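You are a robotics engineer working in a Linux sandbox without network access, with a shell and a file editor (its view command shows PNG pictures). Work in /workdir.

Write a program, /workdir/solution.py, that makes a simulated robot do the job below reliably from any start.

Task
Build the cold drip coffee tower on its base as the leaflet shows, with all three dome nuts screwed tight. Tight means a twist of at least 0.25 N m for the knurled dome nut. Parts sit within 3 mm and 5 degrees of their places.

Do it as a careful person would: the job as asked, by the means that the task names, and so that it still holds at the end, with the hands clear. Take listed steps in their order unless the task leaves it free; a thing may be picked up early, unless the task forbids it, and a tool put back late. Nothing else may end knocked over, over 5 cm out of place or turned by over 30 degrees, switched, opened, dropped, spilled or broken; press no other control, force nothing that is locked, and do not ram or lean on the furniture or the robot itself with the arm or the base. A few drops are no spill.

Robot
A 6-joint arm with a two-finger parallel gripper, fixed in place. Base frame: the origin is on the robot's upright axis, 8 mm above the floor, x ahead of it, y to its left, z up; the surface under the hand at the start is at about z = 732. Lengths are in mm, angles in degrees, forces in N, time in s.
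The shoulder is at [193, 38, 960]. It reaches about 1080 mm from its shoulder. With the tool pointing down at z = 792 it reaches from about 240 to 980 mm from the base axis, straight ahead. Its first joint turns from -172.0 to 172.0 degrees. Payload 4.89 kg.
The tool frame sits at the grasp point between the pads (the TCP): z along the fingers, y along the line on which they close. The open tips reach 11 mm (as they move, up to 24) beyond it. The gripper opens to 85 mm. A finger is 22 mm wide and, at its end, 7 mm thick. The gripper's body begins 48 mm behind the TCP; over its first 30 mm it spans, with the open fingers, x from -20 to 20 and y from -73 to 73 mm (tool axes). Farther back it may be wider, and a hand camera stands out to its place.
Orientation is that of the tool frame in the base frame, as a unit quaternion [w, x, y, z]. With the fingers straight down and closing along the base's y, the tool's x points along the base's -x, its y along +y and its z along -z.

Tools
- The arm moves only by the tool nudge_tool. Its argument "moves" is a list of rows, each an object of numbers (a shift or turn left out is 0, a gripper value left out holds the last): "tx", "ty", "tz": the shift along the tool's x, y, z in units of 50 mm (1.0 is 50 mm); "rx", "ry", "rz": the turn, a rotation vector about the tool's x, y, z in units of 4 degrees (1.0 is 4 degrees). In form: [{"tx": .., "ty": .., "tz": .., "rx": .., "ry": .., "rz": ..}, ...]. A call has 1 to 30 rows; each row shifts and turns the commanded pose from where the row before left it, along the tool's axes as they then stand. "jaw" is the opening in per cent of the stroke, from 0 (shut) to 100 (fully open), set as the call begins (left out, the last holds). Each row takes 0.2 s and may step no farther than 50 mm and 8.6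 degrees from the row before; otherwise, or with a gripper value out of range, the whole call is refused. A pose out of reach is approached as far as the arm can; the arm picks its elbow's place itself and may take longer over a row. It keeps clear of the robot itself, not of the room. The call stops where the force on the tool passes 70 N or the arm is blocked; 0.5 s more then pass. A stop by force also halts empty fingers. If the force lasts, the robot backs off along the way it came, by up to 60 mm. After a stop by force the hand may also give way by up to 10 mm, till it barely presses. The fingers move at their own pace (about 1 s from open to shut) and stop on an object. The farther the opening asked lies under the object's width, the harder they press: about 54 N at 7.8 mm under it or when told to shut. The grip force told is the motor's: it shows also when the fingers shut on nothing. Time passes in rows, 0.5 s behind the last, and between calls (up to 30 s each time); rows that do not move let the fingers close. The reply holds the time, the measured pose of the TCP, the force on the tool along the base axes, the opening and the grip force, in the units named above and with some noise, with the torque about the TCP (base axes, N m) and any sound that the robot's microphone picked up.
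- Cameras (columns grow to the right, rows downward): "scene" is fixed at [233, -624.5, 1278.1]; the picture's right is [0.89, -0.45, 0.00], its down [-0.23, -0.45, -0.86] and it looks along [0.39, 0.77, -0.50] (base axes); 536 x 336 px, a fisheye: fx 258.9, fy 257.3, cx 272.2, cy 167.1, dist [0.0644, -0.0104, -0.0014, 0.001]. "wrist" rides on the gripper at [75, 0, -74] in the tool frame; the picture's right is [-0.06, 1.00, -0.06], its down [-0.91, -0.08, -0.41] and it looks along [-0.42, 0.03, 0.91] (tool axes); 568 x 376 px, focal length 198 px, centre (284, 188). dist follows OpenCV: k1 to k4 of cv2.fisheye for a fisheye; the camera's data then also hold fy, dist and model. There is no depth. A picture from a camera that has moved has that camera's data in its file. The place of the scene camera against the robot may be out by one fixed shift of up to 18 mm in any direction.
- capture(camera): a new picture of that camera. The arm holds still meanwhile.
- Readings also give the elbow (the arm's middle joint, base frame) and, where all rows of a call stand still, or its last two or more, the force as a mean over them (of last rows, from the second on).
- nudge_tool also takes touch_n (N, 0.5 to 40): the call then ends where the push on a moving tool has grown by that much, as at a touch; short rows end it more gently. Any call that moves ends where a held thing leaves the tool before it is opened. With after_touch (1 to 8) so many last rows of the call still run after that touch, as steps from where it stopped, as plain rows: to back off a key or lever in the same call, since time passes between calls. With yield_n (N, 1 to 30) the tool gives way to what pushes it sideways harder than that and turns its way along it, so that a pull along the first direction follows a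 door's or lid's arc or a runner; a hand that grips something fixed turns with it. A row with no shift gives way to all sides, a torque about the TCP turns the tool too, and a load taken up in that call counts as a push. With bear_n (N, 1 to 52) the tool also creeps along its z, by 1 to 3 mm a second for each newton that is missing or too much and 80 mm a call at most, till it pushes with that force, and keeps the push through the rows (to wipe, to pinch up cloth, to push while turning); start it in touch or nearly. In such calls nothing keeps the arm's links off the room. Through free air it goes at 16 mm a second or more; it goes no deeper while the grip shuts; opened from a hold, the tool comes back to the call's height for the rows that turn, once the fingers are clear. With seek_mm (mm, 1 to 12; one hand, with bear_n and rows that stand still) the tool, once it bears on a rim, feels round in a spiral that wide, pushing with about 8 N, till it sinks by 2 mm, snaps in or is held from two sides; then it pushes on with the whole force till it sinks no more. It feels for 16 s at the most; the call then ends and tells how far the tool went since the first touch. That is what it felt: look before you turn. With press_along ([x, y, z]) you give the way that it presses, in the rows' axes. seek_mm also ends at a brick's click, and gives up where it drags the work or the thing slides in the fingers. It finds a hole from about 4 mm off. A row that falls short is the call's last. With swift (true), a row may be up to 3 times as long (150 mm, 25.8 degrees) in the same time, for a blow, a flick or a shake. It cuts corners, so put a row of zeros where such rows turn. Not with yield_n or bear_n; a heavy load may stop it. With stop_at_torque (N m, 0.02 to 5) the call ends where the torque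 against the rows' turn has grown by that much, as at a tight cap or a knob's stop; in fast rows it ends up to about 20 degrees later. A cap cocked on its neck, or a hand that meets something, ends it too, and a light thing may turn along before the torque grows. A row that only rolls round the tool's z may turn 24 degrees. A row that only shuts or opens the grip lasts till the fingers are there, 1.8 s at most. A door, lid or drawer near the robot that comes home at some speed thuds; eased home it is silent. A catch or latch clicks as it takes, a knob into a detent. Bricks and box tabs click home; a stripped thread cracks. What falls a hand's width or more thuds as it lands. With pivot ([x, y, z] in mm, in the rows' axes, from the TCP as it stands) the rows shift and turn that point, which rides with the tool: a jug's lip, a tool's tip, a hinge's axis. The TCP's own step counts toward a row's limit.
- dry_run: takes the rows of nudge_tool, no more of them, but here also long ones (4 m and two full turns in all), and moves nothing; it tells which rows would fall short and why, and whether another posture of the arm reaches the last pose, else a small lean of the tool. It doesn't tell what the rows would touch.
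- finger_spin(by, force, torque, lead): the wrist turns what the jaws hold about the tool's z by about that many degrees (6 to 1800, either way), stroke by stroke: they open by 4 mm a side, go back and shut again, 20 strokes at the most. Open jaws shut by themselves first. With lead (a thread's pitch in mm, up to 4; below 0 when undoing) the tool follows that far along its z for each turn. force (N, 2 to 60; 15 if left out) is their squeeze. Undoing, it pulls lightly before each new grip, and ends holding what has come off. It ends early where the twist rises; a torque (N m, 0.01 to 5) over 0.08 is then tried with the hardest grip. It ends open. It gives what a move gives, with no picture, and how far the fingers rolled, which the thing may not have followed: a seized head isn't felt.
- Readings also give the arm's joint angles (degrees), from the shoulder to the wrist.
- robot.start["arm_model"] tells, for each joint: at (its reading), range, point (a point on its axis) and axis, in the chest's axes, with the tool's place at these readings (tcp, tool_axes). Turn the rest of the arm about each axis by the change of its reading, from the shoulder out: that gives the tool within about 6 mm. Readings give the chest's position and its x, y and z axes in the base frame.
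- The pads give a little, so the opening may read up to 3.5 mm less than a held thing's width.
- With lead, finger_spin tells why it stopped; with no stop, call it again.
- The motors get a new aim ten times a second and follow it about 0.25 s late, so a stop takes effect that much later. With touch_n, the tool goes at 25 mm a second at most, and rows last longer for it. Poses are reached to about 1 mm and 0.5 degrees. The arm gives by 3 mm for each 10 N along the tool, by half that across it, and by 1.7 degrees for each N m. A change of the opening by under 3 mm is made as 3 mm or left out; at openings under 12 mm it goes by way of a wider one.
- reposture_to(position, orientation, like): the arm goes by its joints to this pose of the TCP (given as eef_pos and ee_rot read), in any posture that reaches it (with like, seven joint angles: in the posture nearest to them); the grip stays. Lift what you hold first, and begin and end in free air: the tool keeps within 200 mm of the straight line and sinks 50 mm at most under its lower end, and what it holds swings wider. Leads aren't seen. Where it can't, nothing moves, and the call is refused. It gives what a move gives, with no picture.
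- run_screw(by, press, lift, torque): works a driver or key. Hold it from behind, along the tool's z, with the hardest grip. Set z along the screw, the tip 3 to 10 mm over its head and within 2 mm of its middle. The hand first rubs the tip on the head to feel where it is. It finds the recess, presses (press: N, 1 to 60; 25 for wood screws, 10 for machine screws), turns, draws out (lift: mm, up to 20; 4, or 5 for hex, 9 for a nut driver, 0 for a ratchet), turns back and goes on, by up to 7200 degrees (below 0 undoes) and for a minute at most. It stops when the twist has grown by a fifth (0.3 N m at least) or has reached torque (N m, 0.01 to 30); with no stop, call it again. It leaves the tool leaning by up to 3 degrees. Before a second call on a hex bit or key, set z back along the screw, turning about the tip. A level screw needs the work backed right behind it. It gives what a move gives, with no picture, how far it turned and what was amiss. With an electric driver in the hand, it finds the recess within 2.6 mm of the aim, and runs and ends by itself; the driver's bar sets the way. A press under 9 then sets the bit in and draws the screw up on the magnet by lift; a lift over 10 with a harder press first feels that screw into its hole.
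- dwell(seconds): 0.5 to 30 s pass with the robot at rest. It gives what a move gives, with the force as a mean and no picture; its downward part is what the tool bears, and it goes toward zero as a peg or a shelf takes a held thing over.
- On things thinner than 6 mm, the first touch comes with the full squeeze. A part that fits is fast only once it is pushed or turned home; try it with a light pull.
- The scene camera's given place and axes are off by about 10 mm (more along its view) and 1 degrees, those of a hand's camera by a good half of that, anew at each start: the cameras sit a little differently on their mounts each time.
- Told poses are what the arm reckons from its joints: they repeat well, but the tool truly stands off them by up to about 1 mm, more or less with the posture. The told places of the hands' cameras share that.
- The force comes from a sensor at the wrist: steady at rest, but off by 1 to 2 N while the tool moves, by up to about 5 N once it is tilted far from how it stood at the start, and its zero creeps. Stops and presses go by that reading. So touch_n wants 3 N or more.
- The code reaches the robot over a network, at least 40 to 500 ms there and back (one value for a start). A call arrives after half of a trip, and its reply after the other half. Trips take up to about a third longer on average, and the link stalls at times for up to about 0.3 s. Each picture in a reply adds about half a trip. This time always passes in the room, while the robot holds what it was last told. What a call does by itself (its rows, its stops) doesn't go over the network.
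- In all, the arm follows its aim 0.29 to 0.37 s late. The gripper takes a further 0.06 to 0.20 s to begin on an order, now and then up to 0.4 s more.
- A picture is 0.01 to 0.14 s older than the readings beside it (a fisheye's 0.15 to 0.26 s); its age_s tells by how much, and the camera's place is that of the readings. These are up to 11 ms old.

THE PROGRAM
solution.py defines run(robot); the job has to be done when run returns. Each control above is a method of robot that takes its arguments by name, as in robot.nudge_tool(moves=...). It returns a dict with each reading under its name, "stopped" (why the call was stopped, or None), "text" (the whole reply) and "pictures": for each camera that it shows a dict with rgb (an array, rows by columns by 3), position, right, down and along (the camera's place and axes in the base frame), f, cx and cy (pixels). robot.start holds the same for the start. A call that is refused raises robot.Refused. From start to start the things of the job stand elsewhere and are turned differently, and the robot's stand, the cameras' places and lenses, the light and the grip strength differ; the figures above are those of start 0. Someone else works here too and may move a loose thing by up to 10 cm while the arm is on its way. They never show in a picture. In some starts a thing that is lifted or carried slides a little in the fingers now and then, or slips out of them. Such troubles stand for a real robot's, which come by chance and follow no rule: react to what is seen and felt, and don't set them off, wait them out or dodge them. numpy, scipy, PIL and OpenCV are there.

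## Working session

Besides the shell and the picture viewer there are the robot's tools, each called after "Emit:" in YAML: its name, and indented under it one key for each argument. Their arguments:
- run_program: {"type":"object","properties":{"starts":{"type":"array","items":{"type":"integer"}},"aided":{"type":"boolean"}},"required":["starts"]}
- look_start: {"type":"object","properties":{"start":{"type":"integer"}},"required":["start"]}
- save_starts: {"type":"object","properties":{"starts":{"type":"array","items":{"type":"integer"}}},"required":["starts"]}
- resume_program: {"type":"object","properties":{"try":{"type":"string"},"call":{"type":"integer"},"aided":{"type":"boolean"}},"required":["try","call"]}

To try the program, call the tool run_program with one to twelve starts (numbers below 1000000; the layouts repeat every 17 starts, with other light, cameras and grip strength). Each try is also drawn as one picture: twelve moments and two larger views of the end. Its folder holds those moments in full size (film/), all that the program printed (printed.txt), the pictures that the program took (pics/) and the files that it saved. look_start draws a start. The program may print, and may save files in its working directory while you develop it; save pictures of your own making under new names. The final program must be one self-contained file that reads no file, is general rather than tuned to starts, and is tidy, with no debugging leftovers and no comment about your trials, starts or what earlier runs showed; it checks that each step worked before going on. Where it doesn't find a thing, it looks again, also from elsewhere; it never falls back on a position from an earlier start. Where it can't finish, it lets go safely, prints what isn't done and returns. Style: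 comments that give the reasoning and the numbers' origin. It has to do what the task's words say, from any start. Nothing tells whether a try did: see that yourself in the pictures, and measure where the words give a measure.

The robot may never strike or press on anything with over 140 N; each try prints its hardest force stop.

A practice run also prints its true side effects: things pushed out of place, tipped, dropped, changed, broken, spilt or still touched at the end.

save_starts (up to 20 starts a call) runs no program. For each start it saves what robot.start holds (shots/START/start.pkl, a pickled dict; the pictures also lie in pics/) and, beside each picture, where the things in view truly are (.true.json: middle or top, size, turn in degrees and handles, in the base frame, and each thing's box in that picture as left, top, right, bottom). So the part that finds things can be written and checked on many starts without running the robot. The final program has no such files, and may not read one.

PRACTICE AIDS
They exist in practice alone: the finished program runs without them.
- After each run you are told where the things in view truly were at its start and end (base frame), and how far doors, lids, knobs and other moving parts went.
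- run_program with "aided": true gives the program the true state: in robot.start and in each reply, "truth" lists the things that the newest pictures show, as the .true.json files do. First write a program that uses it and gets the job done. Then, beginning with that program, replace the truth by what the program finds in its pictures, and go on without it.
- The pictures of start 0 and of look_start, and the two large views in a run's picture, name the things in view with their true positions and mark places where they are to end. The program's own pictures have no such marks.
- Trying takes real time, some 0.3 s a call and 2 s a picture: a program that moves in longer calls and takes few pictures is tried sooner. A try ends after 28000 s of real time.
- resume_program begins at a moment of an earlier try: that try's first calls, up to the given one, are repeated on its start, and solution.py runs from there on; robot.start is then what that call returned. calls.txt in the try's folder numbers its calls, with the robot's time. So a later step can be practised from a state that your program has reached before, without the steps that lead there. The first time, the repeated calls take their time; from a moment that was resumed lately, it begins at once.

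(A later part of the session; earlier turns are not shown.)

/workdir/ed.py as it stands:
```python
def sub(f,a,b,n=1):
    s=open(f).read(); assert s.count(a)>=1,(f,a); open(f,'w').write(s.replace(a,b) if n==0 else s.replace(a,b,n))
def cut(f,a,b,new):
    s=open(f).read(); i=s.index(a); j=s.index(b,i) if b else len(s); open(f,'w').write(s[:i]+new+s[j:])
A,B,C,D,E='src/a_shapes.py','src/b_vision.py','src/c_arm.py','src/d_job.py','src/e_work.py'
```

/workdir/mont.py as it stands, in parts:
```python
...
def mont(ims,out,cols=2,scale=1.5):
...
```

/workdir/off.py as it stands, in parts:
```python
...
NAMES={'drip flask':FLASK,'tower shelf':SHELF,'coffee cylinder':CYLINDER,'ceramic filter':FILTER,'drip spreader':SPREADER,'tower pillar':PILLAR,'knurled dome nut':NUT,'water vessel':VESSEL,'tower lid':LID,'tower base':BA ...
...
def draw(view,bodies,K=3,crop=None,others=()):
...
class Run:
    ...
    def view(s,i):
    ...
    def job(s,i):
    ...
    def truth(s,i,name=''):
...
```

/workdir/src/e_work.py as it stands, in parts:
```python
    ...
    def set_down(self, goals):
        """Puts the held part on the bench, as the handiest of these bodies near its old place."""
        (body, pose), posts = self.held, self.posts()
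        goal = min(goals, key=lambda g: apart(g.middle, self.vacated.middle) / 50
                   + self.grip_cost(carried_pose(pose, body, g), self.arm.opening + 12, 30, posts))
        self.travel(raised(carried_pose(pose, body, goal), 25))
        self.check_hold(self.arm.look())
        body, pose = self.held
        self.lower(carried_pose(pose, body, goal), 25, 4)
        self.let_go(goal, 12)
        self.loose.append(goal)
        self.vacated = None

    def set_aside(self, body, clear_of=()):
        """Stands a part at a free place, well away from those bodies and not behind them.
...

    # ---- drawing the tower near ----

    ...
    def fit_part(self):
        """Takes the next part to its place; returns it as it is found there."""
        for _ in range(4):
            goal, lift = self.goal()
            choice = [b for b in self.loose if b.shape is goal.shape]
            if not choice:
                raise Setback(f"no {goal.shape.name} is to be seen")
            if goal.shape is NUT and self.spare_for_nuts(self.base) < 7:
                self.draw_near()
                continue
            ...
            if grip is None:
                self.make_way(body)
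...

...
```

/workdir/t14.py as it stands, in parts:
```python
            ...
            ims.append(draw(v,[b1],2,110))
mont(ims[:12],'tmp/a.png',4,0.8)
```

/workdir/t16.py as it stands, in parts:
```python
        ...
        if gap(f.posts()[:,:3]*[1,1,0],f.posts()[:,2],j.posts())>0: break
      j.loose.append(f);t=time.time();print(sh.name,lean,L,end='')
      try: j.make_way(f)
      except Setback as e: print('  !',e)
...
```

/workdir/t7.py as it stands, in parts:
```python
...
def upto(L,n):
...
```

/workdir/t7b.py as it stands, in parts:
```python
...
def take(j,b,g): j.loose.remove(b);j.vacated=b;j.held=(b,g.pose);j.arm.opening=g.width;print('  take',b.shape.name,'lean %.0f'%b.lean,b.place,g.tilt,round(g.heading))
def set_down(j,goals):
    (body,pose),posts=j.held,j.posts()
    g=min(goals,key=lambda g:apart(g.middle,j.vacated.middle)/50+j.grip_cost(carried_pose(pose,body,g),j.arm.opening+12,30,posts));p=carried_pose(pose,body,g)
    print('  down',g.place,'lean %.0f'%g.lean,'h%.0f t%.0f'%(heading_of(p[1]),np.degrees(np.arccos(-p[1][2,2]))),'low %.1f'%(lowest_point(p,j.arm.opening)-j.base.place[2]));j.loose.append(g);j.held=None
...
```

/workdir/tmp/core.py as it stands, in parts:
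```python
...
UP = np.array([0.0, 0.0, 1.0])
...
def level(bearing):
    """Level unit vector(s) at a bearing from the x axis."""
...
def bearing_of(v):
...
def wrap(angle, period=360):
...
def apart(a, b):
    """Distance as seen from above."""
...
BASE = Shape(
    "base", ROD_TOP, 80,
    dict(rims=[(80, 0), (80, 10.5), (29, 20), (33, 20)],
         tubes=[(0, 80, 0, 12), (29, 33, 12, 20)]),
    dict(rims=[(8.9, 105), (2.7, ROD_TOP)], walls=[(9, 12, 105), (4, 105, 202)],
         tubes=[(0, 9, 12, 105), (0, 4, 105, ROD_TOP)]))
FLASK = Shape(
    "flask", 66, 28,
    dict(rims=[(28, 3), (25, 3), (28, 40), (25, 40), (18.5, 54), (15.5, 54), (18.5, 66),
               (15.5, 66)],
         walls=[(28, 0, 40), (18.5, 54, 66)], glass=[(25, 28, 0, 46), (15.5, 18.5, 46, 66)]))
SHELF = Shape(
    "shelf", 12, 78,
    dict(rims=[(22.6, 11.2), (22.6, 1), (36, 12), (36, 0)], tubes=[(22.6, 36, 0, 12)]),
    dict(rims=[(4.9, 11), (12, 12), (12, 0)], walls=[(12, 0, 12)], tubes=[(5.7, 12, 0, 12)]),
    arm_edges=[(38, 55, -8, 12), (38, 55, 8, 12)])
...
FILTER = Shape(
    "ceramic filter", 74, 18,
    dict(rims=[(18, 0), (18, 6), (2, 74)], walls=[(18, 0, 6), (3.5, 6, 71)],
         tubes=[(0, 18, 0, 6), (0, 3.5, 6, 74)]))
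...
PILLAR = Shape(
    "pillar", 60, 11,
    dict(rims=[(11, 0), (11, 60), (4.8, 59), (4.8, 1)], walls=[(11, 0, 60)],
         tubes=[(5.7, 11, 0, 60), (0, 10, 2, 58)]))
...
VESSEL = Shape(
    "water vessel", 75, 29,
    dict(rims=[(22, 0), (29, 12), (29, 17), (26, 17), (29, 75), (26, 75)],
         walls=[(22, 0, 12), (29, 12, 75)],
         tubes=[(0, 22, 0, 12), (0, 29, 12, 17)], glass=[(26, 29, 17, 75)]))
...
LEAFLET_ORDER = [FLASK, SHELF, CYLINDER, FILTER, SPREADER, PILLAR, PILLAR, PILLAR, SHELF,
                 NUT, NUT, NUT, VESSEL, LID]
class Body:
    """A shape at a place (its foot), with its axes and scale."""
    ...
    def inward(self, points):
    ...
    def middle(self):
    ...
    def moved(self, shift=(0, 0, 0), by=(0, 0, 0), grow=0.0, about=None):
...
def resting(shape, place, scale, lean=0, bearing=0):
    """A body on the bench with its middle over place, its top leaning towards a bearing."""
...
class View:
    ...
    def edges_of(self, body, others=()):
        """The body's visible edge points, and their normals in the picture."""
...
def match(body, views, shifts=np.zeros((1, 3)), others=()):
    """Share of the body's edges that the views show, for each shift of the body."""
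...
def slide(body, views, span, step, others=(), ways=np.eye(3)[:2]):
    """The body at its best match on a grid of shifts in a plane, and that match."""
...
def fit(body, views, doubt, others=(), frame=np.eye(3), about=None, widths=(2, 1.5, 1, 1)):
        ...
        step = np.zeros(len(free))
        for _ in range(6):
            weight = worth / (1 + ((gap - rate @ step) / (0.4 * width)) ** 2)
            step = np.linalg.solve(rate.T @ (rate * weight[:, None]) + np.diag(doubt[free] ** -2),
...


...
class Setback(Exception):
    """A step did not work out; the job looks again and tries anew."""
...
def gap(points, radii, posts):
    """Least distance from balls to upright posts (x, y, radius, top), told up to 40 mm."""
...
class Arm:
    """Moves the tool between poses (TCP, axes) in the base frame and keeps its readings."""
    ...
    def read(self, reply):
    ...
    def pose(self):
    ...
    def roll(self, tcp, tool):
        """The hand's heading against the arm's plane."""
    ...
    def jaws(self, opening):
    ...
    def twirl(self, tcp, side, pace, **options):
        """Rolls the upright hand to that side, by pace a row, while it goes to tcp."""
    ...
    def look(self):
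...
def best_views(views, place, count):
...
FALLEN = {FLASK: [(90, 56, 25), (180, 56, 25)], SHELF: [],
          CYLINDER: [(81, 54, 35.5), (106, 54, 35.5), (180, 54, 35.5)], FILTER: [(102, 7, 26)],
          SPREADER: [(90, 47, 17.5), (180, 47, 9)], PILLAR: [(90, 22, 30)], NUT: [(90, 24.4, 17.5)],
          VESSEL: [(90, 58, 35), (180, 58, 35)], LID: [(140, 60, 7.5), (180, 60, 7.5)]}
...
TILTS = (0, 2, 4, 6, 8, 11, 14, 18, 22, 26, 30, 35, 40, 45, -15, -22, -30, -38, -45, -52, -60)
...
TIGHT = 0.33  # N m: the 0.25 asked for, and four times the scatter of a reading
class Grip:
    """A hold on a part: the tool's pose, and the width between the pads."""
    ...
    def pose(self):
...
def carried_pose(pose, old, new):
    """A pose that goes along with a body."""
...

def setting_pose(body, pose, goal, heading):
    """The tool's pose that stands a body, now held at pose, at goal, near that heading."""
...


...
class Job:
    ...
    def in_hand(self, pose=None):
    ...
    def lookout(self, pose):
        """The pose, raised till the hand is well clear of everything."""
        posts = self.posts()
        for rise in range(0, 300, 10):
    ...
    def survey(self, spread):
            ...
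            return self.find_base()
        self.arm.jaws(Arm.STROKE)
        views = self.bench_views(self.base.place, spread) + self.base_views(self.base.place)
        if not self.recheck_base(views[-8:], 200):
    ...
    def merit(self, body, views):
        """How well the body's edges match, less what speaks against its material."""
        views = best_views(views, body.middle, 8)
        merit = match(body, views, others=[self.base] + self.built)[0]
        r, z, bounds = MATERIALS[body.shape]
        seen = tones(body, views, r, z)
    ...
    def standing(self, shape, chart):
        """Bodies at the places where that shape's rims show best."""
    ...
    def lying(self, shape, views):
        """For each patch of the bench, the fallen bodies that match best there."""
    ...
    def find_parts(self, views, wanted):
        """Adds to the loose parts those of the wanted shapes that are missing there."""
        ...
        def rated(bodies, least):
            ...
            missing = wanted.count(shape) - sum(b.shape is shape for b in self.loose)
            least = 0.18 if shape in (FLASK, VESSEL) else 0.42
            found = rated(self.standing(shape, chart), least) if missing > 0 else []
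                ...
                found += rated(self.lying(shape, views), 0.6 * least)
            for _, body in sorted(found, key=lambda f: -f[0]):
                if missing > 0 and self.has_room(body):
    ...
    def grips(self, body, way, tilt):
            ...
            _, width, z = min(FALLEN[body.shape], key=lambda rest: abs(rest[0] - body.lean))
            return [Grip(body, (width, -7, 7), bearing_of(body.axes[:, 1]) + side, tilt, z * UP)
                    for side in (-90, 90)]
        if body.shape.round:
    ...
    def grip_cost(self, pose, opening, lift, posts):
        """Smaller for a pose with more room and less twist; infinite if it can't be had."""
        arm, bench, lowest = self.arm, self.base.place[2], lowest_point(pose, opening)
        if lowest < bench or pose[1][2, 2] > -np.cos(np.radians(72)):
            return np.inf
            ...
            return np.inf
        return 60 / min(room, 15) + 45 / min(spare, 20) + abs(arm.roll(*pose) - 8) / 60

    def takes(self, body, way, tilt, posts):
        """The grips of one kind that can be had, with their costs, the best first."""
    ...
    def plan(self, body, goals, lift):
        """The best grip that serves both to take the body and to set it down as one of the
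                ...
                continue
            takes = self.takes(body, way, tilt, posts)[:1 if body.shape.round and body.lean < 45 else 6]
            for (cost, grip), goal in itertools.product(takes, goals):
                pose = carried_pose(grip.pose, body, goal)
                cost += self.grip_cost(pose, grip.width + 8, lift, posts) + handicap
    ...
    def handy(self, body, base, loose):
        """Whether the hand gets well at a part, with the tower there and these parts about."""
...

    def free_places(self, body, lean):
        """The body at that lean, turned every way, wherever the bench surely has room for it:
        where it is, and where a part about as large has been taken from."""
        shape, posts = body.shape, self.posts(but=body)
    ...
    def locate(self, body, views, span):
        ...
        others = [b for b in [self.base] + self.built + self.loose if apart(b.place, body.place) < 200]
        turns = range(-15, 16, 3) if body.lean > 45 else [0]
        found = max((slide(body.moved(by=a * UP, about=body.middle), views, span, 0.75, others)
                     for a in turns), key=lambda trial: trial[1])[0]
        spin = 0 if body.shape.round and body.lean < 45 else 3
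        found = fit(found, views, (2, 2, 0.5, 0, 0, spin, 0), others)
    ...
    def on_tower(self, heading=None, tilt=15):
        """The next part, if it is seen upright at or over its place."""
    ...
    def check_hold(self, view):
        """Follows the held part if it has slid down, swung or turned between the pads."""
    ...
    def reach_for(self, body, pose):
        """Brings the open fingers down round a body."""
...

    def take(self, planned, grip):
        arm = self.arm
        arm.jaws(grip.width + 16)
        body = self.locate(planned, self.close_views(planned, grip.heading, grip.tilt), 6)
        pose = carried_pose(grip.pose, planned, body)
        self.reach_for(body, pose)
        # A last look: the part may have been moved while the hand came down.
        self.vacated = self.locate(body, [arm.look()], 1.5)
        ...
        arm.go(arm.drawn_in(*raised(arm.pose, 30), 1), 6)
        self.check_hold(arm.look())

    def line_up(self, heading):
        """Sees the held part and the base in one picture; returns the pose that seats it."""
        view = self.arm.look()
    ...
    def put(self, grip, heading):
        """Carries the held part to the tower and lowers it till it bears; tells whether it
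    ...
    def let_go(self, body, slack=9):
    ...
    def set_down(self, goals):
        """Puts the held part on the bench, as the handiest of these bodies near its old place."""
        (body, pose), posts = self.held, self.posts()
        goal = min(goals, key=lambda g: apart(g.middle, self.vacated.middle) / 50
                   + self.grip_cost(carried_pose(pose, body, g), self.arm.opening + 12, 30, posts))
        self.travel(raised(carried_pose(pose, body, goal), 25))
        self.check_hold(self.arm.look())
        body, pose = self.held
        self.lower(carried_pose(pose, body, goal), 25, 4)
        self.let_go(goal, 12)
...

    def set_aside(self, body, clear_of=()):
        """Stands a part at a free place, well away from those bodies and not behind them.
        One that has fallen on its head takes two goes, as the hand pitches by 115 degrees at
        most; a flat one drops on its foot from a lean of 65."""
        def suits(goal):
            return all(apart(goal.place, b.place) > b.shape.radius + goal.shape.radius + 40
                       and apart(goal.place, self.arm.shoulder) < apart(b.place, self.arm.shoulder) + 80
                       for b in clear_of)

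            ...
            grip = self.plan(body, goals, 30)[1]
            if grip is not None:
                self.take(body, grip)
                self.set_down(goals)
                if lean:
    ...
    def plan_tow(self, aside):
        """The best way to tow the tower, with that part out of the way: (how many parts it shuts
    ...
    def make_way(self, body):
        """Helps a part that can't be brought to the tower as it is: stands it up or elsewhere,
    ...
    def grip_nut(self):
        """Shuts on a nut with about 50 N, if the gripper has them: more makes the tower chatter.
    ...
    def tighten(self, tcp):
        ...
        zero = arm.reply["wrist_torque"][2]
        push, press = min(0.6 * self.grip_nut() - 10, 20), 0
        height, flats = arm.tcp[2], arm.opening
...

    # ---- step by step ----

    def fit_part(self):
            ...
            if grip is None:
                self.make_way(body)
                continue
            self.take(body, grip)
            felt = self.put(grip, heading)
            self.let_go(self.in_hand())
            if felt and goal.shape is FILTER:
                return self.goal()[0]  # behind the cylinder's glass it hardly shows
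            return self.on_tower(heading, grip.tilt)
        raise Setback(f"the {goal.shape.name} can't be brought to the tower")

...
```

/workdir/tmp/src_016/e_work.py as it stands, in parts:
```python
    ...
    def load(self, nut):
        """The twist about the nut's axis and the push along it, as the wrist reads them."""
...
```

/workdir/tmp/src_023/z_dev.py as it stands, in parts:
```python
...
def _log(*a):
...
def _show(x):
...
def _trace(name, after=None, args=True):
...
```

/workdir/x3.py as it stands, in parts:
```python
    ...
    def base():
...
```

```bash
cd /workdir && cat > t17.py <<'EOF'
from t7b import *
j=upto(15,9);v=[b for b in j.loose if b.shape is VESSEL][0]
n,g,p=j.plan_tow(v);print(n,p[-1].place-j.base.place)
print([(b.shape.name,(b.place-j.base.place)[:2]) for b in j.first_found])
print({tuple((g.place-j.base.place)[:2].round().tolist()) for g in j.free_places(v,0)})
EOF
python3 t17.py
```

```text
0 [-142.74  -63.28    0.  ]
[('flask', array([-241.,  -84.])), ('shelf', array([112.82, 194.19])), ('shelf', array([-41.1 , 315.51])), ('coffee cylinder', array([ -42., -220.])), ('ceramic filter', array([-66., 176.])), ('drip spreader', array([-149.,  -37.])), ('pillar', array([-144.,  201.])), ('pillar', array([-258.,  123.])), ('pillar', array([-337.,   48.])), ('water vessel', array([-119., -123.])), ('lid', array([-285.,   -6.])), ('dome nut', array([114.,  51.])), ('dome nut', array([-353.,  -45.])), ('dome nut', array([-164.,  126.]))]
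{(-149.0, -37.0), (-41.0, 316.0), (113.0, 194.0), (-119.0, -123.0), (-241.0, -84.0), (-42.0, -220.0)}
```

```bash
cd /workdir && cat > e5.py <<'EOF'
from ed import *
cut(D,'    def free_places',None,'''    def free_places(self, body, lean, clear_of=()):
        """The body at that lean, turned every way, wherever the bench surely has room for it:
        where it is, and where a part about as large has been taken from. These places lie well
        away from the given bodies and stay handy, also if the last of those is the towed base."""
        shape, posts, goals = body.shape, self.posts(but=body), []
        base = [b for b in [self.base, *clear_of] if b.shape is BASE][-1]
        for old in [body] + [b for b in self.first_found if b.shape.radius > shape.radius - 6]:
            spot = np.r_[old.middle[:2], base.place[2]]
            if (all(apart(spot, b.place) > b.shape.radius + shape.radius + 40 for b in clear_of)
                    and self.handy(resting(shape, spot, body.scale), base, set(self.loose) - {body})):
                goals += [resting(shape, spot, body.scale, lean, a) for a in range(0, 360, 15)]
        return [g for g in goals if gap(g.posts()[:, :3] * [1, 1, 0], g.posts()[:, 2], posts) > 15]

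''')
cut(E,'    def set_aside','            if grip is not None:\n                self.take(body, grip)\n                self.set_down','''    def set_aside(self, body, clear_of=()):
        """Stands a part at a free place. One that has fallen on its head takes two goes, as the
        hand pitches by 115 degrees at most; a flat one drops on its foot from a lean of 65."""
        flat = [25, 45, 65] if body.shape.height < body.shape.radius else []
        for lean in [0] + [a for a in flat + [rest[0] for rest in FALLEN[body.shape]] if a < body.lean - 30]:
            goals = self.free_places(body, lean, clear_of)
            grip = self.plan(body, goals, 30)[1]
''')
sub(D,'''            return [Grip(body, (width, -7, 7), bearing_of(body.axes[:, 1]) + side, tilt, z * UP)
                    for side in (-90, 90)]''','''            return [Grip(body, (width, -7, 7), bearing_of(body.axes[:, 1]) + side, tilt, z * UP)
                    for side in range(-90, 270, 180 if body.lean < 170 else 15)]''')
sub(D,'''def setting_pose(''','''def pitching_pose(body, pose, goal):
    """The tool's pose that makes a body, now held at pose, that goal, with the pads still level."""
    if body.shape.round:
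        across = body.axes.T @ pose[1][:, 1]
        body = body.moved(by=wrap(bearing_of(across) - 90, 180) * body.axes[:, 2])
    return carried_pose(pose, body, goal)


def setting_pose(''')
sub(D,'pose = carried_pose(grip.pose, body, goal)','pose = pitching_pose(body, grip.pose, goal)')
sub(E,'carried_pose(pose, body, g)','pitching_pose(*self.held, g)')
sub(E,'carried_pose(pose, body, goal)','pitching_pose(*self.held, goal)',0)
sub(E,'''        body, pose = self.held
''','')
sub(E,'(body, pose), posts = self.held, self.posts()','posts = self.posts()')
sub(D,'''        if lowest < bench or pose[1][2, 2] > -np.cos(np.radians(72)):''','''        tilt = np.degrees(np.arccos(np.clip(-pose[1][2, 2], -1, 1)))
        if lowest < bench or tilt > 73:''')
sub(D,'''        return 60 / min(room, 15) + 45 / min(spare, 20) + abs(arm.roll(*pose) - 8) / 60''','''        return (60 / min(room, 15) + 45 / min(spare, 20) + abs(arm.roll(*pose) - 8) / 60
                + max(tilt - 45, 0) / 3)''')
sub(D,'''[:1 if body.shape.round and body.lean < 45 else 6]''','''[:1 if body.shape.round and body.lean < 45 else 8]''')
EOF
python3 e5.py; python3 t7b.py; python3 t16.py | paste -sd' ' | sed 's/low \([0-9.]*\) \([a-z]\)/low \1\n\2/g; s/way up /way up\n/g; s/where it is /where it is\n/g; s/  */ /g; s/\[[^]]*\]//g'
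```

```text
15
  take water vessel lean 0 [ 829. -259.  737.] 0 -19
  down [906.9  179.51 737.  ] lean 0 h18 t0 low 45.1
  tow len 45 tilt 45 h43 room 26 [-142.74  -63.28    0.  ] -34 [True, True, True, True, True]
  25s
16
  tow len 36 tilt 45 h-43 room 31 [-107.93   70.08    0.  ] 25 [True, True, True, True, True]
  2s
flask 90 8 ! the flask can't be taken where it is
flask 90 8 take pillar lean 0  0 -80 down  lean 0 h-61 t0 low 29.1
flask 180 14 take flask lean 180  -38 -61 down  lean 90 h157 t54 low -2.5 ! the flask is only part of the way up
flask 180 12 take flask lean 180  45 273 down  lean 90 h-161 t60 low -8.5 ! the flask is only part of the way up
coffee cylinder 81 6 take coffee cylinder lean 81  -30 -90 down  lean 0 h-15 t51 low 14.9
coffee cylinder 81 6 ! the coffee cylinder can't be taken where it is
coffee cylinder 106 15 take coffee cylinder lean 106  45 6 down  lean 0 h60 t61 low 21.0
coffee cylinder 106 4 take coffee cylinder lean 106  45 33 down  lean 0 h135 t61 low 18.9
coffee cylinder 180 13 take coffee cylinder lean 180  45 40 down  lean 81 h150 t86 low -38.0 ! the coffee cylinder is only part of the way up
coffee cylinder 180 4 take coffee cylinder lean 180  45 324 down  lean 81 h-150 t86 low -37.4 ! the coffee cylinder is only part of the way up
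ceramic filter 102 9 ! the ceramic filter can't be taken where it is
ceramic filter 102 13 take ceramic filter lean 102  35 -10 down  lean 0 h75 t67 low 11.0
drip spreader 90 10 take pillar lean 0  0 80 down  lean 0 h-12 tnan low 26.7
drip spreader 90 4 ! the drip spreader can't be taken where it is
drip spreader 180 11 take drip spreader lean 180  45 17 down  lean 90 h161 t60 low -9.2 ! the drip spreader is only part of the way up
 26s drip spreader 180 10 take drip spreader lean 180  22 109 down  lean 90 h160 t71 low -3.7 ! the drip spreader is only part of the way up
 27s pillar 90 1 take pillar lean 90  18 256 down  lean 0 h90 t72 low 7.0
pillar 90 11 tow len 48 tilt 45 h68 room 21  -12  15s dome nut 90 7 take dome nut lean 90  22 182 down  lean 0 h-60 t68 low 2.5
dome nut 90 2 take dome nut lean 90  22 218 down  lean 0 h-60 t68 low 4.3
water vessel 90 6 take water vessel lean 90  45 55 down  lean 0 h45 t45 low 19.6
water vessel 90 10 take water vessel lean 90  45 48 down  lean 0 h15 t45 low 17.8
water vessel 180 1 take water vessel lean 180  45 341 down  lean 90 h-135 t90 low -41.8 ! the water vessel is only part of the way up
water vessel 180 13 take water vessel lean 180  45 2 down  lean 90 h-135 t90 low -41.0 ! the water vessel is only part of the way up
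lid 140 5 take lid lean 140  45 71 down  lean 45 h30 t50 low 7.7 ! the lid is only part of the way up
lid 140 1 take lid lean 140  45 -28 down  lean 45 h-30 t50 low 6.2 ! the lid is only part of the way up
lid 180 8 take lid lean 180  2 272 down  lean 140 h-30 t42 low -2.0 ! the lid is only part of the way up
lid 180 11 take lid lean 180  45 328 down  lean 65 h-162 t98 low -55.5 ! the lid is only part of the way up/workdir/t7b.py:10: RuntimeWarning: invalid value encountered in arccos
  print('  down',g.place,'lean %.0f'%g.lean,'h%.0f t%.0f'%(heading_of(p[1]),np.degrees(np.arccos(-p[1][2,2]))),'low %.1f'%(lowest_point(p,j.arm.opening)-j.base.place[2]));j.loose.append(g);j.held=None
```

```bash
cd /workdir && sed -i 's/carried_pose(pose,body,g)/pitching_pose(body,pose,g)/g; s/np.arccos(-p\[1\]\[2,2\])/np.arccos(min(1,-p[1][2,2]))/' t7b.py && python3 - <<'EOF'
s=open('t16.py').read()
s=s.replace("      try: j.make_way(f)","      if lean<170: print([(t,round(wrap(g.heading)),round(c)) for t in TILTS for c,g in j.takes(f,0,t,j.posts(but=f))[:1] if abs(t) in (0,18,30,45,60)],(f.middle-j.base.place)[:2].round().tolist(),end='')\n      try: j.make_way(f)").replace("      j.loose.append(f);","      if sh in (VESSEL,) and lean==90: continue\n      j.loose.append(f);")
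open('t16b.py','w').write(s)
EOF
python3 t16b.py | paste -sd' ' | sed 's/low \([0-9.]*\) \([a-z]\)/low \1\n\2/g; s/way up /way up\n/g; s/where it is /where it is\n/g; s/  */ /g; s/\[[^],]*\]//g; s/, /,/g; s/is only part of the way up/PART/g'
```

```text
flask 90 8[(18,-18,9),(-45,162,10)] [80.0,-178.0] ! the flask can't be taken where it is
flask 90 8 [-136.0,25.0] take pillar lean 0  0 -80 down  lean 0 h-60 t0 low 29.1
flask 180 14 take flask lean 180  -38 -61 down  lean 90 h-15 t52 low 1.2 ! the flask PART
flask 180 12 take flask lean 180  45 273 down  lean 90 h45 t45 low 10.4 ! the flask PART
coffee cylinder 81 6[(0,-90,7),(18,-90,8),(30,90,9),(45,90,21),(-30,90,8),(-45,90,15),(-60,-90,26)] [-219.0,-119.0] take coffee cylinder lean 81  -30 -90 down  lean 0 h-15 t51 low 14.9
coffee cylinder 81 6 [85.0,112.0] ! the coffee cylinder can't be taken where it is
coffee cylinder 106 15[(0,6,6),(18,6,6),(30,6,6),(45,6,6),(-30,6,6),(-45,6,6)] [-236.0,235.0] take coffee cylinder lean 106  45 6 down  lean 0 h60 t61 low 21.0
coffee cylinder 106 4[(0,33,7),(18,33,7),(30,33,11),(45,33,27),(-30,-147,9)] [-43.0,176.0] take coffee cylinder lean 106  45 33 down  lean 0 h135 t61 low 18.9
coffee cylinder 180 13 take coffee cylinder lean 180  45 40 down  lean 81 h-120 t54 low 10.5 ! the coffee cylinder PART
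coffee cylinder 180 4 take coffee cylinder lean 180  45 324 down  lean 81 h120 t54 low 11.1 ! the coffee cylinder PART
ceramic filter 102 9[(0,-52,7),(18,-52,7),(30,-52,7),(-30,128,9)] [-223.0,-209.0] ! the ceramic filter can't be taken where it is
ceramic filter 102 13[(0,-10,6),(18,-10,6),(30,-10,6),(-30,-10,6)] [45.0,188.0] take ceramic filter lean 102  35 -10 down  lean 0 h75 t67 low 11.0
drip spreader 90 10 [-297.0,73.0] take pillar lean 0  0 80 down  lean 0 h-15 t0 low 26.7
drip spreader 90 4 [34.0,-109.0] ! the drip spreader can't be taken where it is
drip spreader 180 11 take drip spreader lean 180  45 17 down  lean 90 h-135 t45 low 8.3 ! the drip spreader PART
 25s drip spreader 180 10 take drip spreader lean 180  22 109 down  lean 90 h105 t68 low 7.8 ! the drip spreader PART
 26s pillar 90 1[(0,76,8),(18,76,8),(30,76,8),(45,76,8),(-30,-104,8),(-45,-104,8),(-60,76,23)] [-202.0,134.0] take pillar lean 90  18 256 down  lean 0 h90 t72 low 7.0
pillar 90 11 [33.0,-219.0] tow len 48 tilt 45 h68 room 21  -12 [True,True,True,True,True,True,True,False] dome nut 90 7[(0,2,7),(18,2,7),(30,2,7),(45,2,7),(-30,-178,9),(-45,-178,9)] [-229.0,-52.0] take dome nut lean 90  22 182 down  lean 0 h-60 t68 low 2.5
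dome nut 90 2[(0,38,7),(18,-142,9)] [-195.0,-39.0] take dome nut lean 90  22 218 down  lean 0 h-60 t68 low 4.3
water vessel 180 1 take water vessel lean 180  45 341 down  lean 90 h-75 t45 low 12.5 ! the water vessel PART
water vessel 180 13 take water vessel lean 180  45 2 down  lean 90 h-120 t45 low 13.4 ! the water vessel PART
lid 140 5[(0,71,7),(18,71,8),(30,71,8),(45,71,8),(-30,71,7),(-45,71,7),(-60,71,12)] [-197.0,132.0] take lid lean 140  45 71 down  lean 45 h30 t50 low 7.7 ! the lid PART
lid 140 1[(0,-28,6),(18,-28,6),(30,-28,6),(45,-28,6),(-30,-28,6),(-45,-28,6),(-60,-28,11)] [-249.0,-62.0] take lid lean 140  45 -28 down  lean 45 h-30 t50 low 6.2 ! the lid PART
lid 180 8 take lid lean 180  2 272 down  lean 140 h-45 t42 low 9.3 ! the lid PART
lid 180 11 take lid lean 180  45 328 down  lean 65 h-120 t70 low 3.9 ! the lid PART
```

```bash
cd /workdir && cat > e6.py <<'EOF'
from ed import *
cut(E,'    def set_aside','    # ---- drawing','''    def set_aside(self, body, clear_of=()):
        """Stands a part at a free place, or gets it as far up as one grip can: the hand pitches
        by 115 degrees at most, and less among other things. From a lean of 65, a flat part
        drops on its foot; a tall one is laid where the next grip can stand it up."""
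        shape, posts = body.shape, self.posts(but=body)
        flat = [a for a in (25, 45, 65) if shape.height < shape.radius]
        for lean in [0] + [a for a in flat + [rest[0] for rest in FALLEN[shape]] if a < min(body.lean + 1, 179)]:
            goals = [goal for goal in self.free_places(body, lean, clear_of) if lean < 70 or any(
                grip.tool[:2, 2] @ goal.axes[:2, 2] < 0
                for tilt in (45, -45) for _, grip in self.takes(goal, 0, tilt, posts))]
            grip = self.plan(body, goals, 30)[1]
            if grip is not None:
                self.take(body, grip)
                goal = self.set_down(goals)
                if lean in flat:
                    self.loose[-1] = resting(shape, np.r_[goal.place[:2], self.base.place[2]], body.scale)
                return
        self.loose.remove(body)
        self.rejected.append(body)
        raise Setback(f"the {shape.name} can't be taken where it is")

''')
sub(E,'''        self.loose.append(goal)
        self.vacated = None
''','''        self.loose.append(goal)
        self.vacated = None
        return goal
''')
sub(E,'''        for _ in range(4):
            goal, lift = self.goal()''','''        for _ in range(6):
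            goal, lift = self.goal()''')
EOF
grep -q "goal = self.set_down(goals)" src/e_work.py || python3 e6.py
cat > traces.py <<'EOF'
_trace('survey', lambda j, a, r: '\n  base ' + _show(j.base) + ' k%.3f mount %s' % (j.base.scale, j.arm.mount.error))
_trace('find_parts', lambda j, a, r: ''.join('\n  ' + _show(b) for b in j.loose), False)
_trace('plan', args=False)
_trace('locate', args=False)
_trace('take', lambda j, a, r: _show(a[1]), False)
_trace('check_hold', lambda j, a, r: _show(j.in_hand()) + ' m%.2f' % match(j.in_hand(), [a[0]])[0] + ' intool %s' % ((j.in_hand().place - j.arm.tcp) @ j.arm.tool).round(1), False)
_trace('recheck_base', lambda j, a, r: _show(j.base) + ' m%.2f' % match(j.base, a[0], others=j.built + ([j.in_hand()] if j.held else []))[0], False)
_trace('lower', args=False)
_trace('on_tower', lambda j, a, r: ' rel %s off %s' % (j.base.inward(r.place), r.place - j.goal()[0].place) if r else '', False)
for _n in ('put', 'add_part', 'set_down', 'back_off', 'tighten', 'plan_tow', 'screw_down', 'tow', 'lying'): _trace(_n, args=False)
for _n in ('make_way', 'set_aside'): _trace(_n)
_ps = plainly_seen
def plainly_seen(body, views, others):
    _log('seen?', _show(body), 'm%.2f' % match(body, views, others=others)[0]); return _ps(body, views, others)
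EOF
cat > t18.py <<'EOF'
from off import *
import re
name=sys.argv[1];r=Run(name);p=int(re.search(r'p(\d+) t\d+\] VIEWS',open(r.d+'/log.txt').read())[1])
j=r.job(p);j.loose=[];j.strangers=np.zeros((0,4));V0=[r.view(i) for i in range(21)];t=time.time()
j.find_parts(V0,LEAFLET_ORDER);print(name,'first',len(j.loose),'%.0fs'%(time.time()-t))
V=[r.view(i) for i in range(p+1,p+10)];T={}
for i in range(p+1,p+10):
    for o in r.truth(i):
        if o['name'] in NAMES and o['name']!='tower base': T[tuple(o['centre'])]=o
for sh in {NAMES[o['name']] for o in T.values() if o.get('tilt',0)>20 and o['centre'][2]>700}-{SHELF}:
    O=[o for o in T.values() if NAMES[o['name']] is sh and o['centre'][2]>700];j.loose=[];t=time.time();j.find_parts(V,[sh]*len(O))
    print(' ',sh.name,[(o.get('tilt'),round(apart(o['centre'],j.base.place))) for o in O],[(round(b.lean),round(min(apart(b.middle,o['centre']) for o in O)),round(float(j.merit(b,V)),2)) for b in j.loose],'%.0fs'%(time.time()-t),flush=True)
EOF
(OMP_NUM_THREADS=1 timeout 560 python3 t18.py 027_start27 > tmp/o27.txt 2>&1 &) ; OMP_NUM_THREADS=1 timeout 560 python3 t18.py 027_start24; sleep 5; cat tmp/o27.txt
```

```text
027_start24 first 14 17s
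  flask [(92, 289)] [(0, 100, 0.42)] 3s
  pillar [(90, 145), (90, 243)] [(90, 1, 0.86), (90, 1, 0.84)] 77s
  water vessel [(90, 243)] [(0, 207, 0.36)] 2s
  ceramic filter [(102, 378)] [(102, 0, 0.5)] 85s
027_start27 first 14 13s
  pillar [(90, 324), (90, 225), (90, 161)] [(90, 0, 0.85), (90, 1, 0.82), (90, 0, 0.78)] 74s
  dome nut [(0, 145), (0, 156), (90, 266)] [(0, 1, 0.84), (0, 0, 0.62), (0, 0, 0.46)] 2s
  flask [(91, 254)] [(0, 179, 0.23)] 2s
  ceramic filter [(102, 195)] [(102, 593, 0.57)] 83s
  water vessel [(90, 116)] [(0, 178, 0.22)] 2s
```

```bash
cd /workdir && python3 - <<'EOF'
from ed import *
cut(D,'''            least = 0.18 if shape in (FLASK, VESSEL)''','''            for _, body in sorted(found''','''            if missing <= 0:
                continue
            least = 0.18 if shape in (FLASK, VESSEL) else 0.42
            found = rated(self.standing(shape, chart), least)
            if self.first_views:
                found += rated(self.lying(shape, views), 0.6 * least)
''')
s=open('t18.py').read()
s=s.replace("j.loose=[];t=time.time();j.find_parts(V,","j.loose=[Body(NAMES[o['name']],np.r_[o['centre'][:2],j.base.place[2]],np.eye(3),j.base.scale) for o in T.values() if NAMES[o['name']] is not sh];n=len(j.loose);t=time.time();j.find_parts(V,").replace("for b in j.loose],","for b in j.loose[n:]],").replace("-{SHELF}","-{SHELF,PILLAR}")
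open('t18.py','w').write(s)
EOF
pkill -f t18.py; (OMP_NUM_THREADS=1 timeout 1500 python3 t18.py 027_start27 > tmp/o27.txt 2>&1 &) ; ./mk.py; OMP_NUM_THREADS=1 timeout 560 python3 t18.py 027_start24; sleep 5; cat tmp/o27.txt
```

```text
1834 lines
027_start24 first 14 17s
  flask [(92, 289)] [(90, 215, 0.61)] 108s
  water vessel [(90, 243)] [(90, 515, 0.84)] 102s
  ceramic filter [(102, 378)] [(102, 0, 0.5)] 84s
027_start27 first 14 13s
  dome nut [(0, 145), (0, 156), (90, 266)] [(0, 1, 0.84), (90, 1, 0.62), (0, 0, 0.62)] 77s
  water vessel [(90, 116)] [(90, 2, 0.57)] 105s
  flask [(91, 254)] [(90, 551, 0.51)] 105s
```

```bash
cd /workdir && pkill -f t18.py; cat > t19.py <<'EOF'
from off import *
import re
name=sys.argv[1];r=Run(name);p=int(re.search(r'p(\d+) t\d+\] VIEWS',open(r.d+'/log.txt').read())[1])
j=r.job(p);V=[r.view(i) for i in range(p+1,p+10)];out={}
for sh in (FLASK,VESSEL,FILTER): out[sh.name]=[(b.place,b.axes) for b in j.lying(sh,V)]
pickle.dump(out,open('tmp/ly_%s.pkl'%name,'wb'))
EOF
(OMP_NUM_THREADS=1 python3 t19.py 027_start27 &) ; OMP_NUM_THREADS=1 python3 t19.py 027_start24; sleep 15
cat > t20.py <<'EOF'
from off import *
import re
ims=[]
for name in ('027_start24','027_start27'):
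  r=Run(name);p=int(re.search(r'p(\d+) t\d+\] VIEWS',open(r.d+'/log.txt').read())[1]);j=r.job(p);V=[r.view(i) for i in range(p+1,p+10)];V0=[r.view(i) for i in range(21)]
  T=[o for i in range(p+1,p+10) for o in r.truth(i) if o['name'] in NAMES]
  for n,L in pickle.load(open('tmp/ly_%s.pkl'%name,'rb')).items():
    sh={s.name:s for s in LEAFLET_ORDER}[n];c=[o['centre'] for o in T if NAMES[o['name']] is sh][0];R=[]
    for pl,ax in L:
        b=Body(sh,pl,ax,j.base.scale);bv=best_views(V,b.middle,8);m=j.merit(b,V);old=match(b,best_views(V0,b.middle,8))[0]
        R.append((m-.5*old,m,old,apart(b.middle,c),apart(b.middle,j.base.place),[len(v.edges_of(b,[j.base])[0]) for v in bv],b,bv))
    R.sort(key=lambda x:-x[0]);print(name,n)
    for x in R[:2]+[x for x in R[2:] if x[3]<8][:1]: print('   %.2f m%.2f old%.2f err%.0f d%.0f'%x[:5],x[5]);ims.append(draw(x[7][0],[x[6]],3,35))
mont(ims,'tmp/a.png',6,1)
EOF
python3 t20.py
```

```text
027_start24 flask
   0.56 m0.61 old0.10 err215 d333 [192]
   0.31 m0.37 old0.12 err225 d369 [234]
   0.19 m0.21 old0.04 err5 d292 [466, 466, 466, 466]
027_start24 water vessel
   0.76 m0.84 old0.16 err515 d364 [167]
   0.75 m0.83 old0.15 err523 d370 [163]
   0.44 m0.47 old0.06 err1 d243 [388, 388, 378, 330, 374]
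027_start24 ceramic filter
   0.50 m0.50 old0.02 err0 d378 [113, 115, 42, 104]
   0.45 m0.49 old0.07 err542 d358 [38]
   0.43 m0.44 old0.01 err3 d379 [111, 115, 30, 103]
027_start27 flask
   0.40 m0.51 old0.23 err551 d378 [155]
   0.35 m0.38 old0.06 err141 d131 [466, 466, 438, 466, 466, 384]
   0.10 m0.14 old0.08 err7 d249 [466, 466, 466, 466, 466]
027_start27 water vessel
   0.52 m0.57 old0.10 err2 d115 [294, 330, 235, 330, 324, 268]
   0.51 m0.55 old0.08 err0 d116 [299, 330, 233, 331, 317, 268]
   0.21 m0.23 old0.04 err4 d119 [292, 300, 277, 290, 331, 251]
027_start27 ceramic filter
   0.46 m0.57 old0.22 err593 d403 [40]
   0.45 m0.49 old0.08 err2 d197 [115, 115, 87, 130, 130]
   0.43 m0.46 old0.06 err3 d198 [115, 115, 88, 130, 130]
```

View /workdir/tmp/a.png

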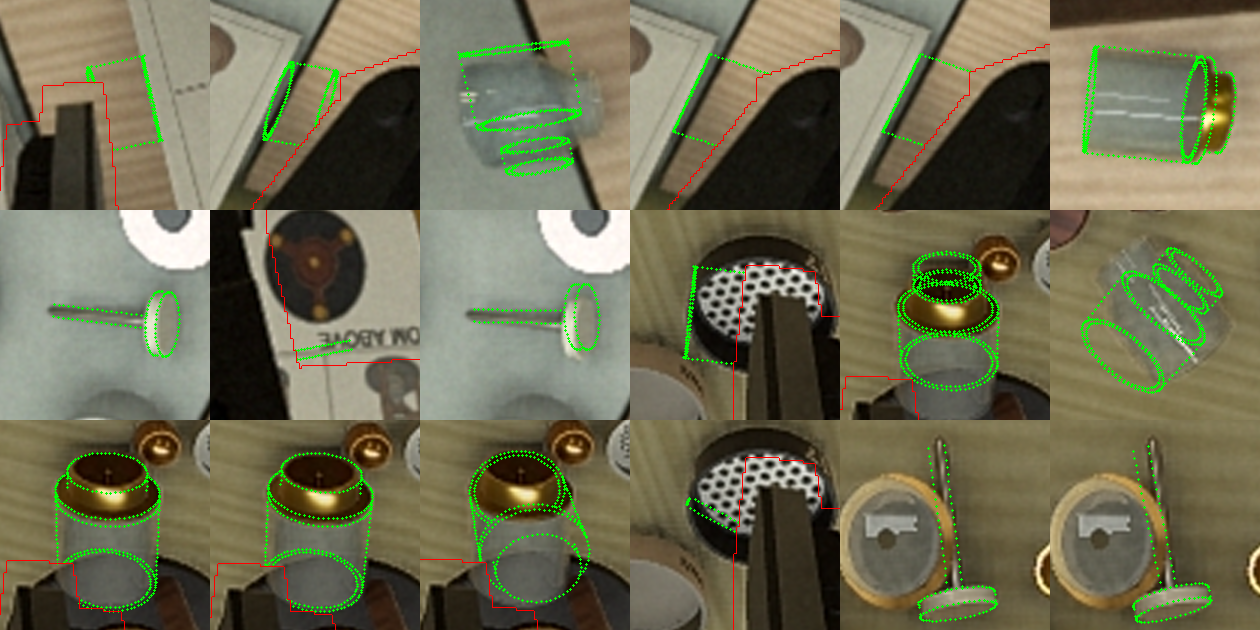

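```bash
cd /workdir && python3 - <<'EOF'
from ed import *
if 'chance matches' not in open(D).read():
    sub(D,'''        merit = match(body, views, others=[self.base] + self.built)[0]
        r, z''','''        # In one or two views, there are chance matches.
        merit = match(body, views, others=[self.base] + self.built)[0] * min(len(views) / 3, 1)
        r, z''')
    cut(E,'''        turns = range(-15, 16, 3) if body.lean > 45 else [0]''','''        spin = 0 if''','''        turns = range(0, 360, 4) if 45 < body.lean < 170 and len(views) > 1 else [0]
        found = max((slide(body.moved(by=a * UP, about=body.middle), views, span, 0.75, others)
                     for a in turns), key=lambda trial: trial[1])[0]
''')
    sub(E,'grip.heading, grip.tilt), 6)','grip.heading, grip.tilt), 9)')
EOF
sed -i 's/^    for x in R\[:2\].*/    print("   ",[(round(float(x[0]),2),round(x[3])) for x in R[:12]])/; /^mont/d' t20.py; python3 t20.py
```

```text
027_start24 flask
    [(0.29, 576), (0.26, 269), (0.24, 100), (0.24, 369), (0.24, 369), (0.23, 407), (0.23, 347), (0.23, 407), (0.23, 369), (0.21, 200), (0.21, 475), (0.21, 338)]
027_start24 water vessel
    [(0.44, 1), (0.28, 211), (0.21, 281), (0.21, 182), (0.21, 185), (0.21, 372), (0.21, 215), (0.21, 11), (0.21, 12), (0.21, 151), (0.2, 235), (0.2, 259)]
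027_start24 ceramic filter
    [(0.5, 0), (0.43, 3), (0.35, 412), (0.32, 406), (0.31, 587), (0.31, 663), (0.3, 326), (0.3, 412), (0.3, 666), (0.28, 506), (0.28, 351), (0.28, 245)]
027_start27 flask
    [(0.35, 141), (0.33, 140), (0.32, 178), (0.3, 136), (0.28, 118), (0.27, 149), (0.26, 122), (0.26, 121), (0.26, 548), (0.26, 121), (0.26, 192), (0.25, 126)]
027_start27 water vessel
    [(0.52, 2), (0.51, 0), (0.43, 16), (0.31, 57), (0.3, 57), (0.28, 48), (0.28, 335), (0.26, 190), (0.26, 44), (0.26, 44), (0.24, 45), (0.24, 9)]
027_start27 ceramic filter
    [(0.45, 2), (0.43, 3), (0.34, 369), (0.34, 6), (0.33, 4), (0.33, 2), (0.32, 236), (0.31, 205), (0.31, 323), (0.3, 4), (0.3, 151), (0.29, 331)]
```

```bash
cd /workdir && cat > e7.py <<'EOF'
from ed import *
sub(D,'''        self.arm.jaws(Arm.STROKE)
''','')
sub(E,'''    def take(self, planned, grip):
        arm = self.arm''','''    def take(self, planned, grip):
        """Lifts a part, unless a close look shows it so that this grip won't do; tells which."""
        arm = self.arm''')
sub(E,'''        self.reach_for(body, pose)
        # A last''','''        if self.grip_cost(pose, grip.width + 15, 30, self.posts(but=body)) == np.inf:
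            return False
        self.reach_for(body, pose)
        # A last''')
sub(E,'''        self.check_hold(arm.look())

    def line_up''','''        self.check_hold(arm.look())
        return True

    def line_up''')
sub(E,'''                self.take(body, grip)
                goal = self.set_down(goals)
                if lean in flat:
                    self.loose[-1] = resting(shape, np.r_[goal.place[:2], self.base.place[2]], body.scale)
                return''','''                if self.take(body, grip):
                    self.set_down(goals)
                return''')
sub(E,'''        self.loose.append(goal)
        self.vacated = None
        return goal
''','''        if 5 < goal.lean < 70:
            goal = resting(goal.shape, np.r_[goal.place[:2], self.base.place[2]], goal.scale)
        self.loose.append(goal)
        self.vacated = None
''')
sub(E,'''                self.make_way(body)
                continue
            self.take(body, grip)
            felt = self.put(grip, heading)
            self.let_go(self.in_hand())
            if felt and goal.shape is FILTER:
                return self.goal()[0]  # behind the cylinder's glass it hardly shows
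            return self.on_tower(heading, grip.tilt)
''','''                self.make_way(body)
            elif self.take(body, grip):
                felt = self.put(grip, heading)
                self.let_go(self.in_hand())
                if felt and goal.shape is FILTER:
                    return self.goal()[0]  # behind the cylinder's glass it hardly shows
                return self.on_tower(heading, grip.tilt)
''')
cut(E,'''        push, press = min(0.6''','''    # ---- step by step''','''        push, press, stalls = min(0.6 * self.grip_nut() - 12, 14), 0, 0
        height, flats = arm.tcp[2], arm.opening
        for step in range(20):
            press = np.clip(press + 0.35 * (push - arm.reply["force"][2]), 0, max(push, 0) / 2)
            arm.twirl(tcp - press * UP, arm.side - 4 * (step > 0), 8, loaded=True)
            twists.append(arm.reply["wrist_torque"][2] - zero)
            if step > 4 and max(twists[-4:]) < 0.1:
                return 0  # it still runs freely
            # The loose base may turn along from 0.2 N m on, unless the hand bears down on it.
            # But what the pads spend on bearing down, they lack for the twist.
            slid, flats = height - arm.tcp[2], min(flats, arm.opening)
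            if slid > 1.2 or arm.opening > flats + 0.3:
                push = max(push - 5, 0)
            elif 0.13 < twists[-1] < twists[-2] + 0.05:
                push, stalls = min(push + 10, 48), stalls + 1
            if min(twists[-2:]) >= TIGHT or slid > 3 or stalls > 6:
                break
        return max(map(min, twists, twists[1:]))

''')
EOF
grep -q "won't do; tells which" src/e_work.py || python3 e7.py; python3 -c "import off"; python3 chk.py tmp/core.py; ./mk.py; mkdir -p tmp/src_028; cp src/*.py tmp/src_028/
```

```text
undefined self in top
unused globals {'run'}
unused members set()
1838 lines
```

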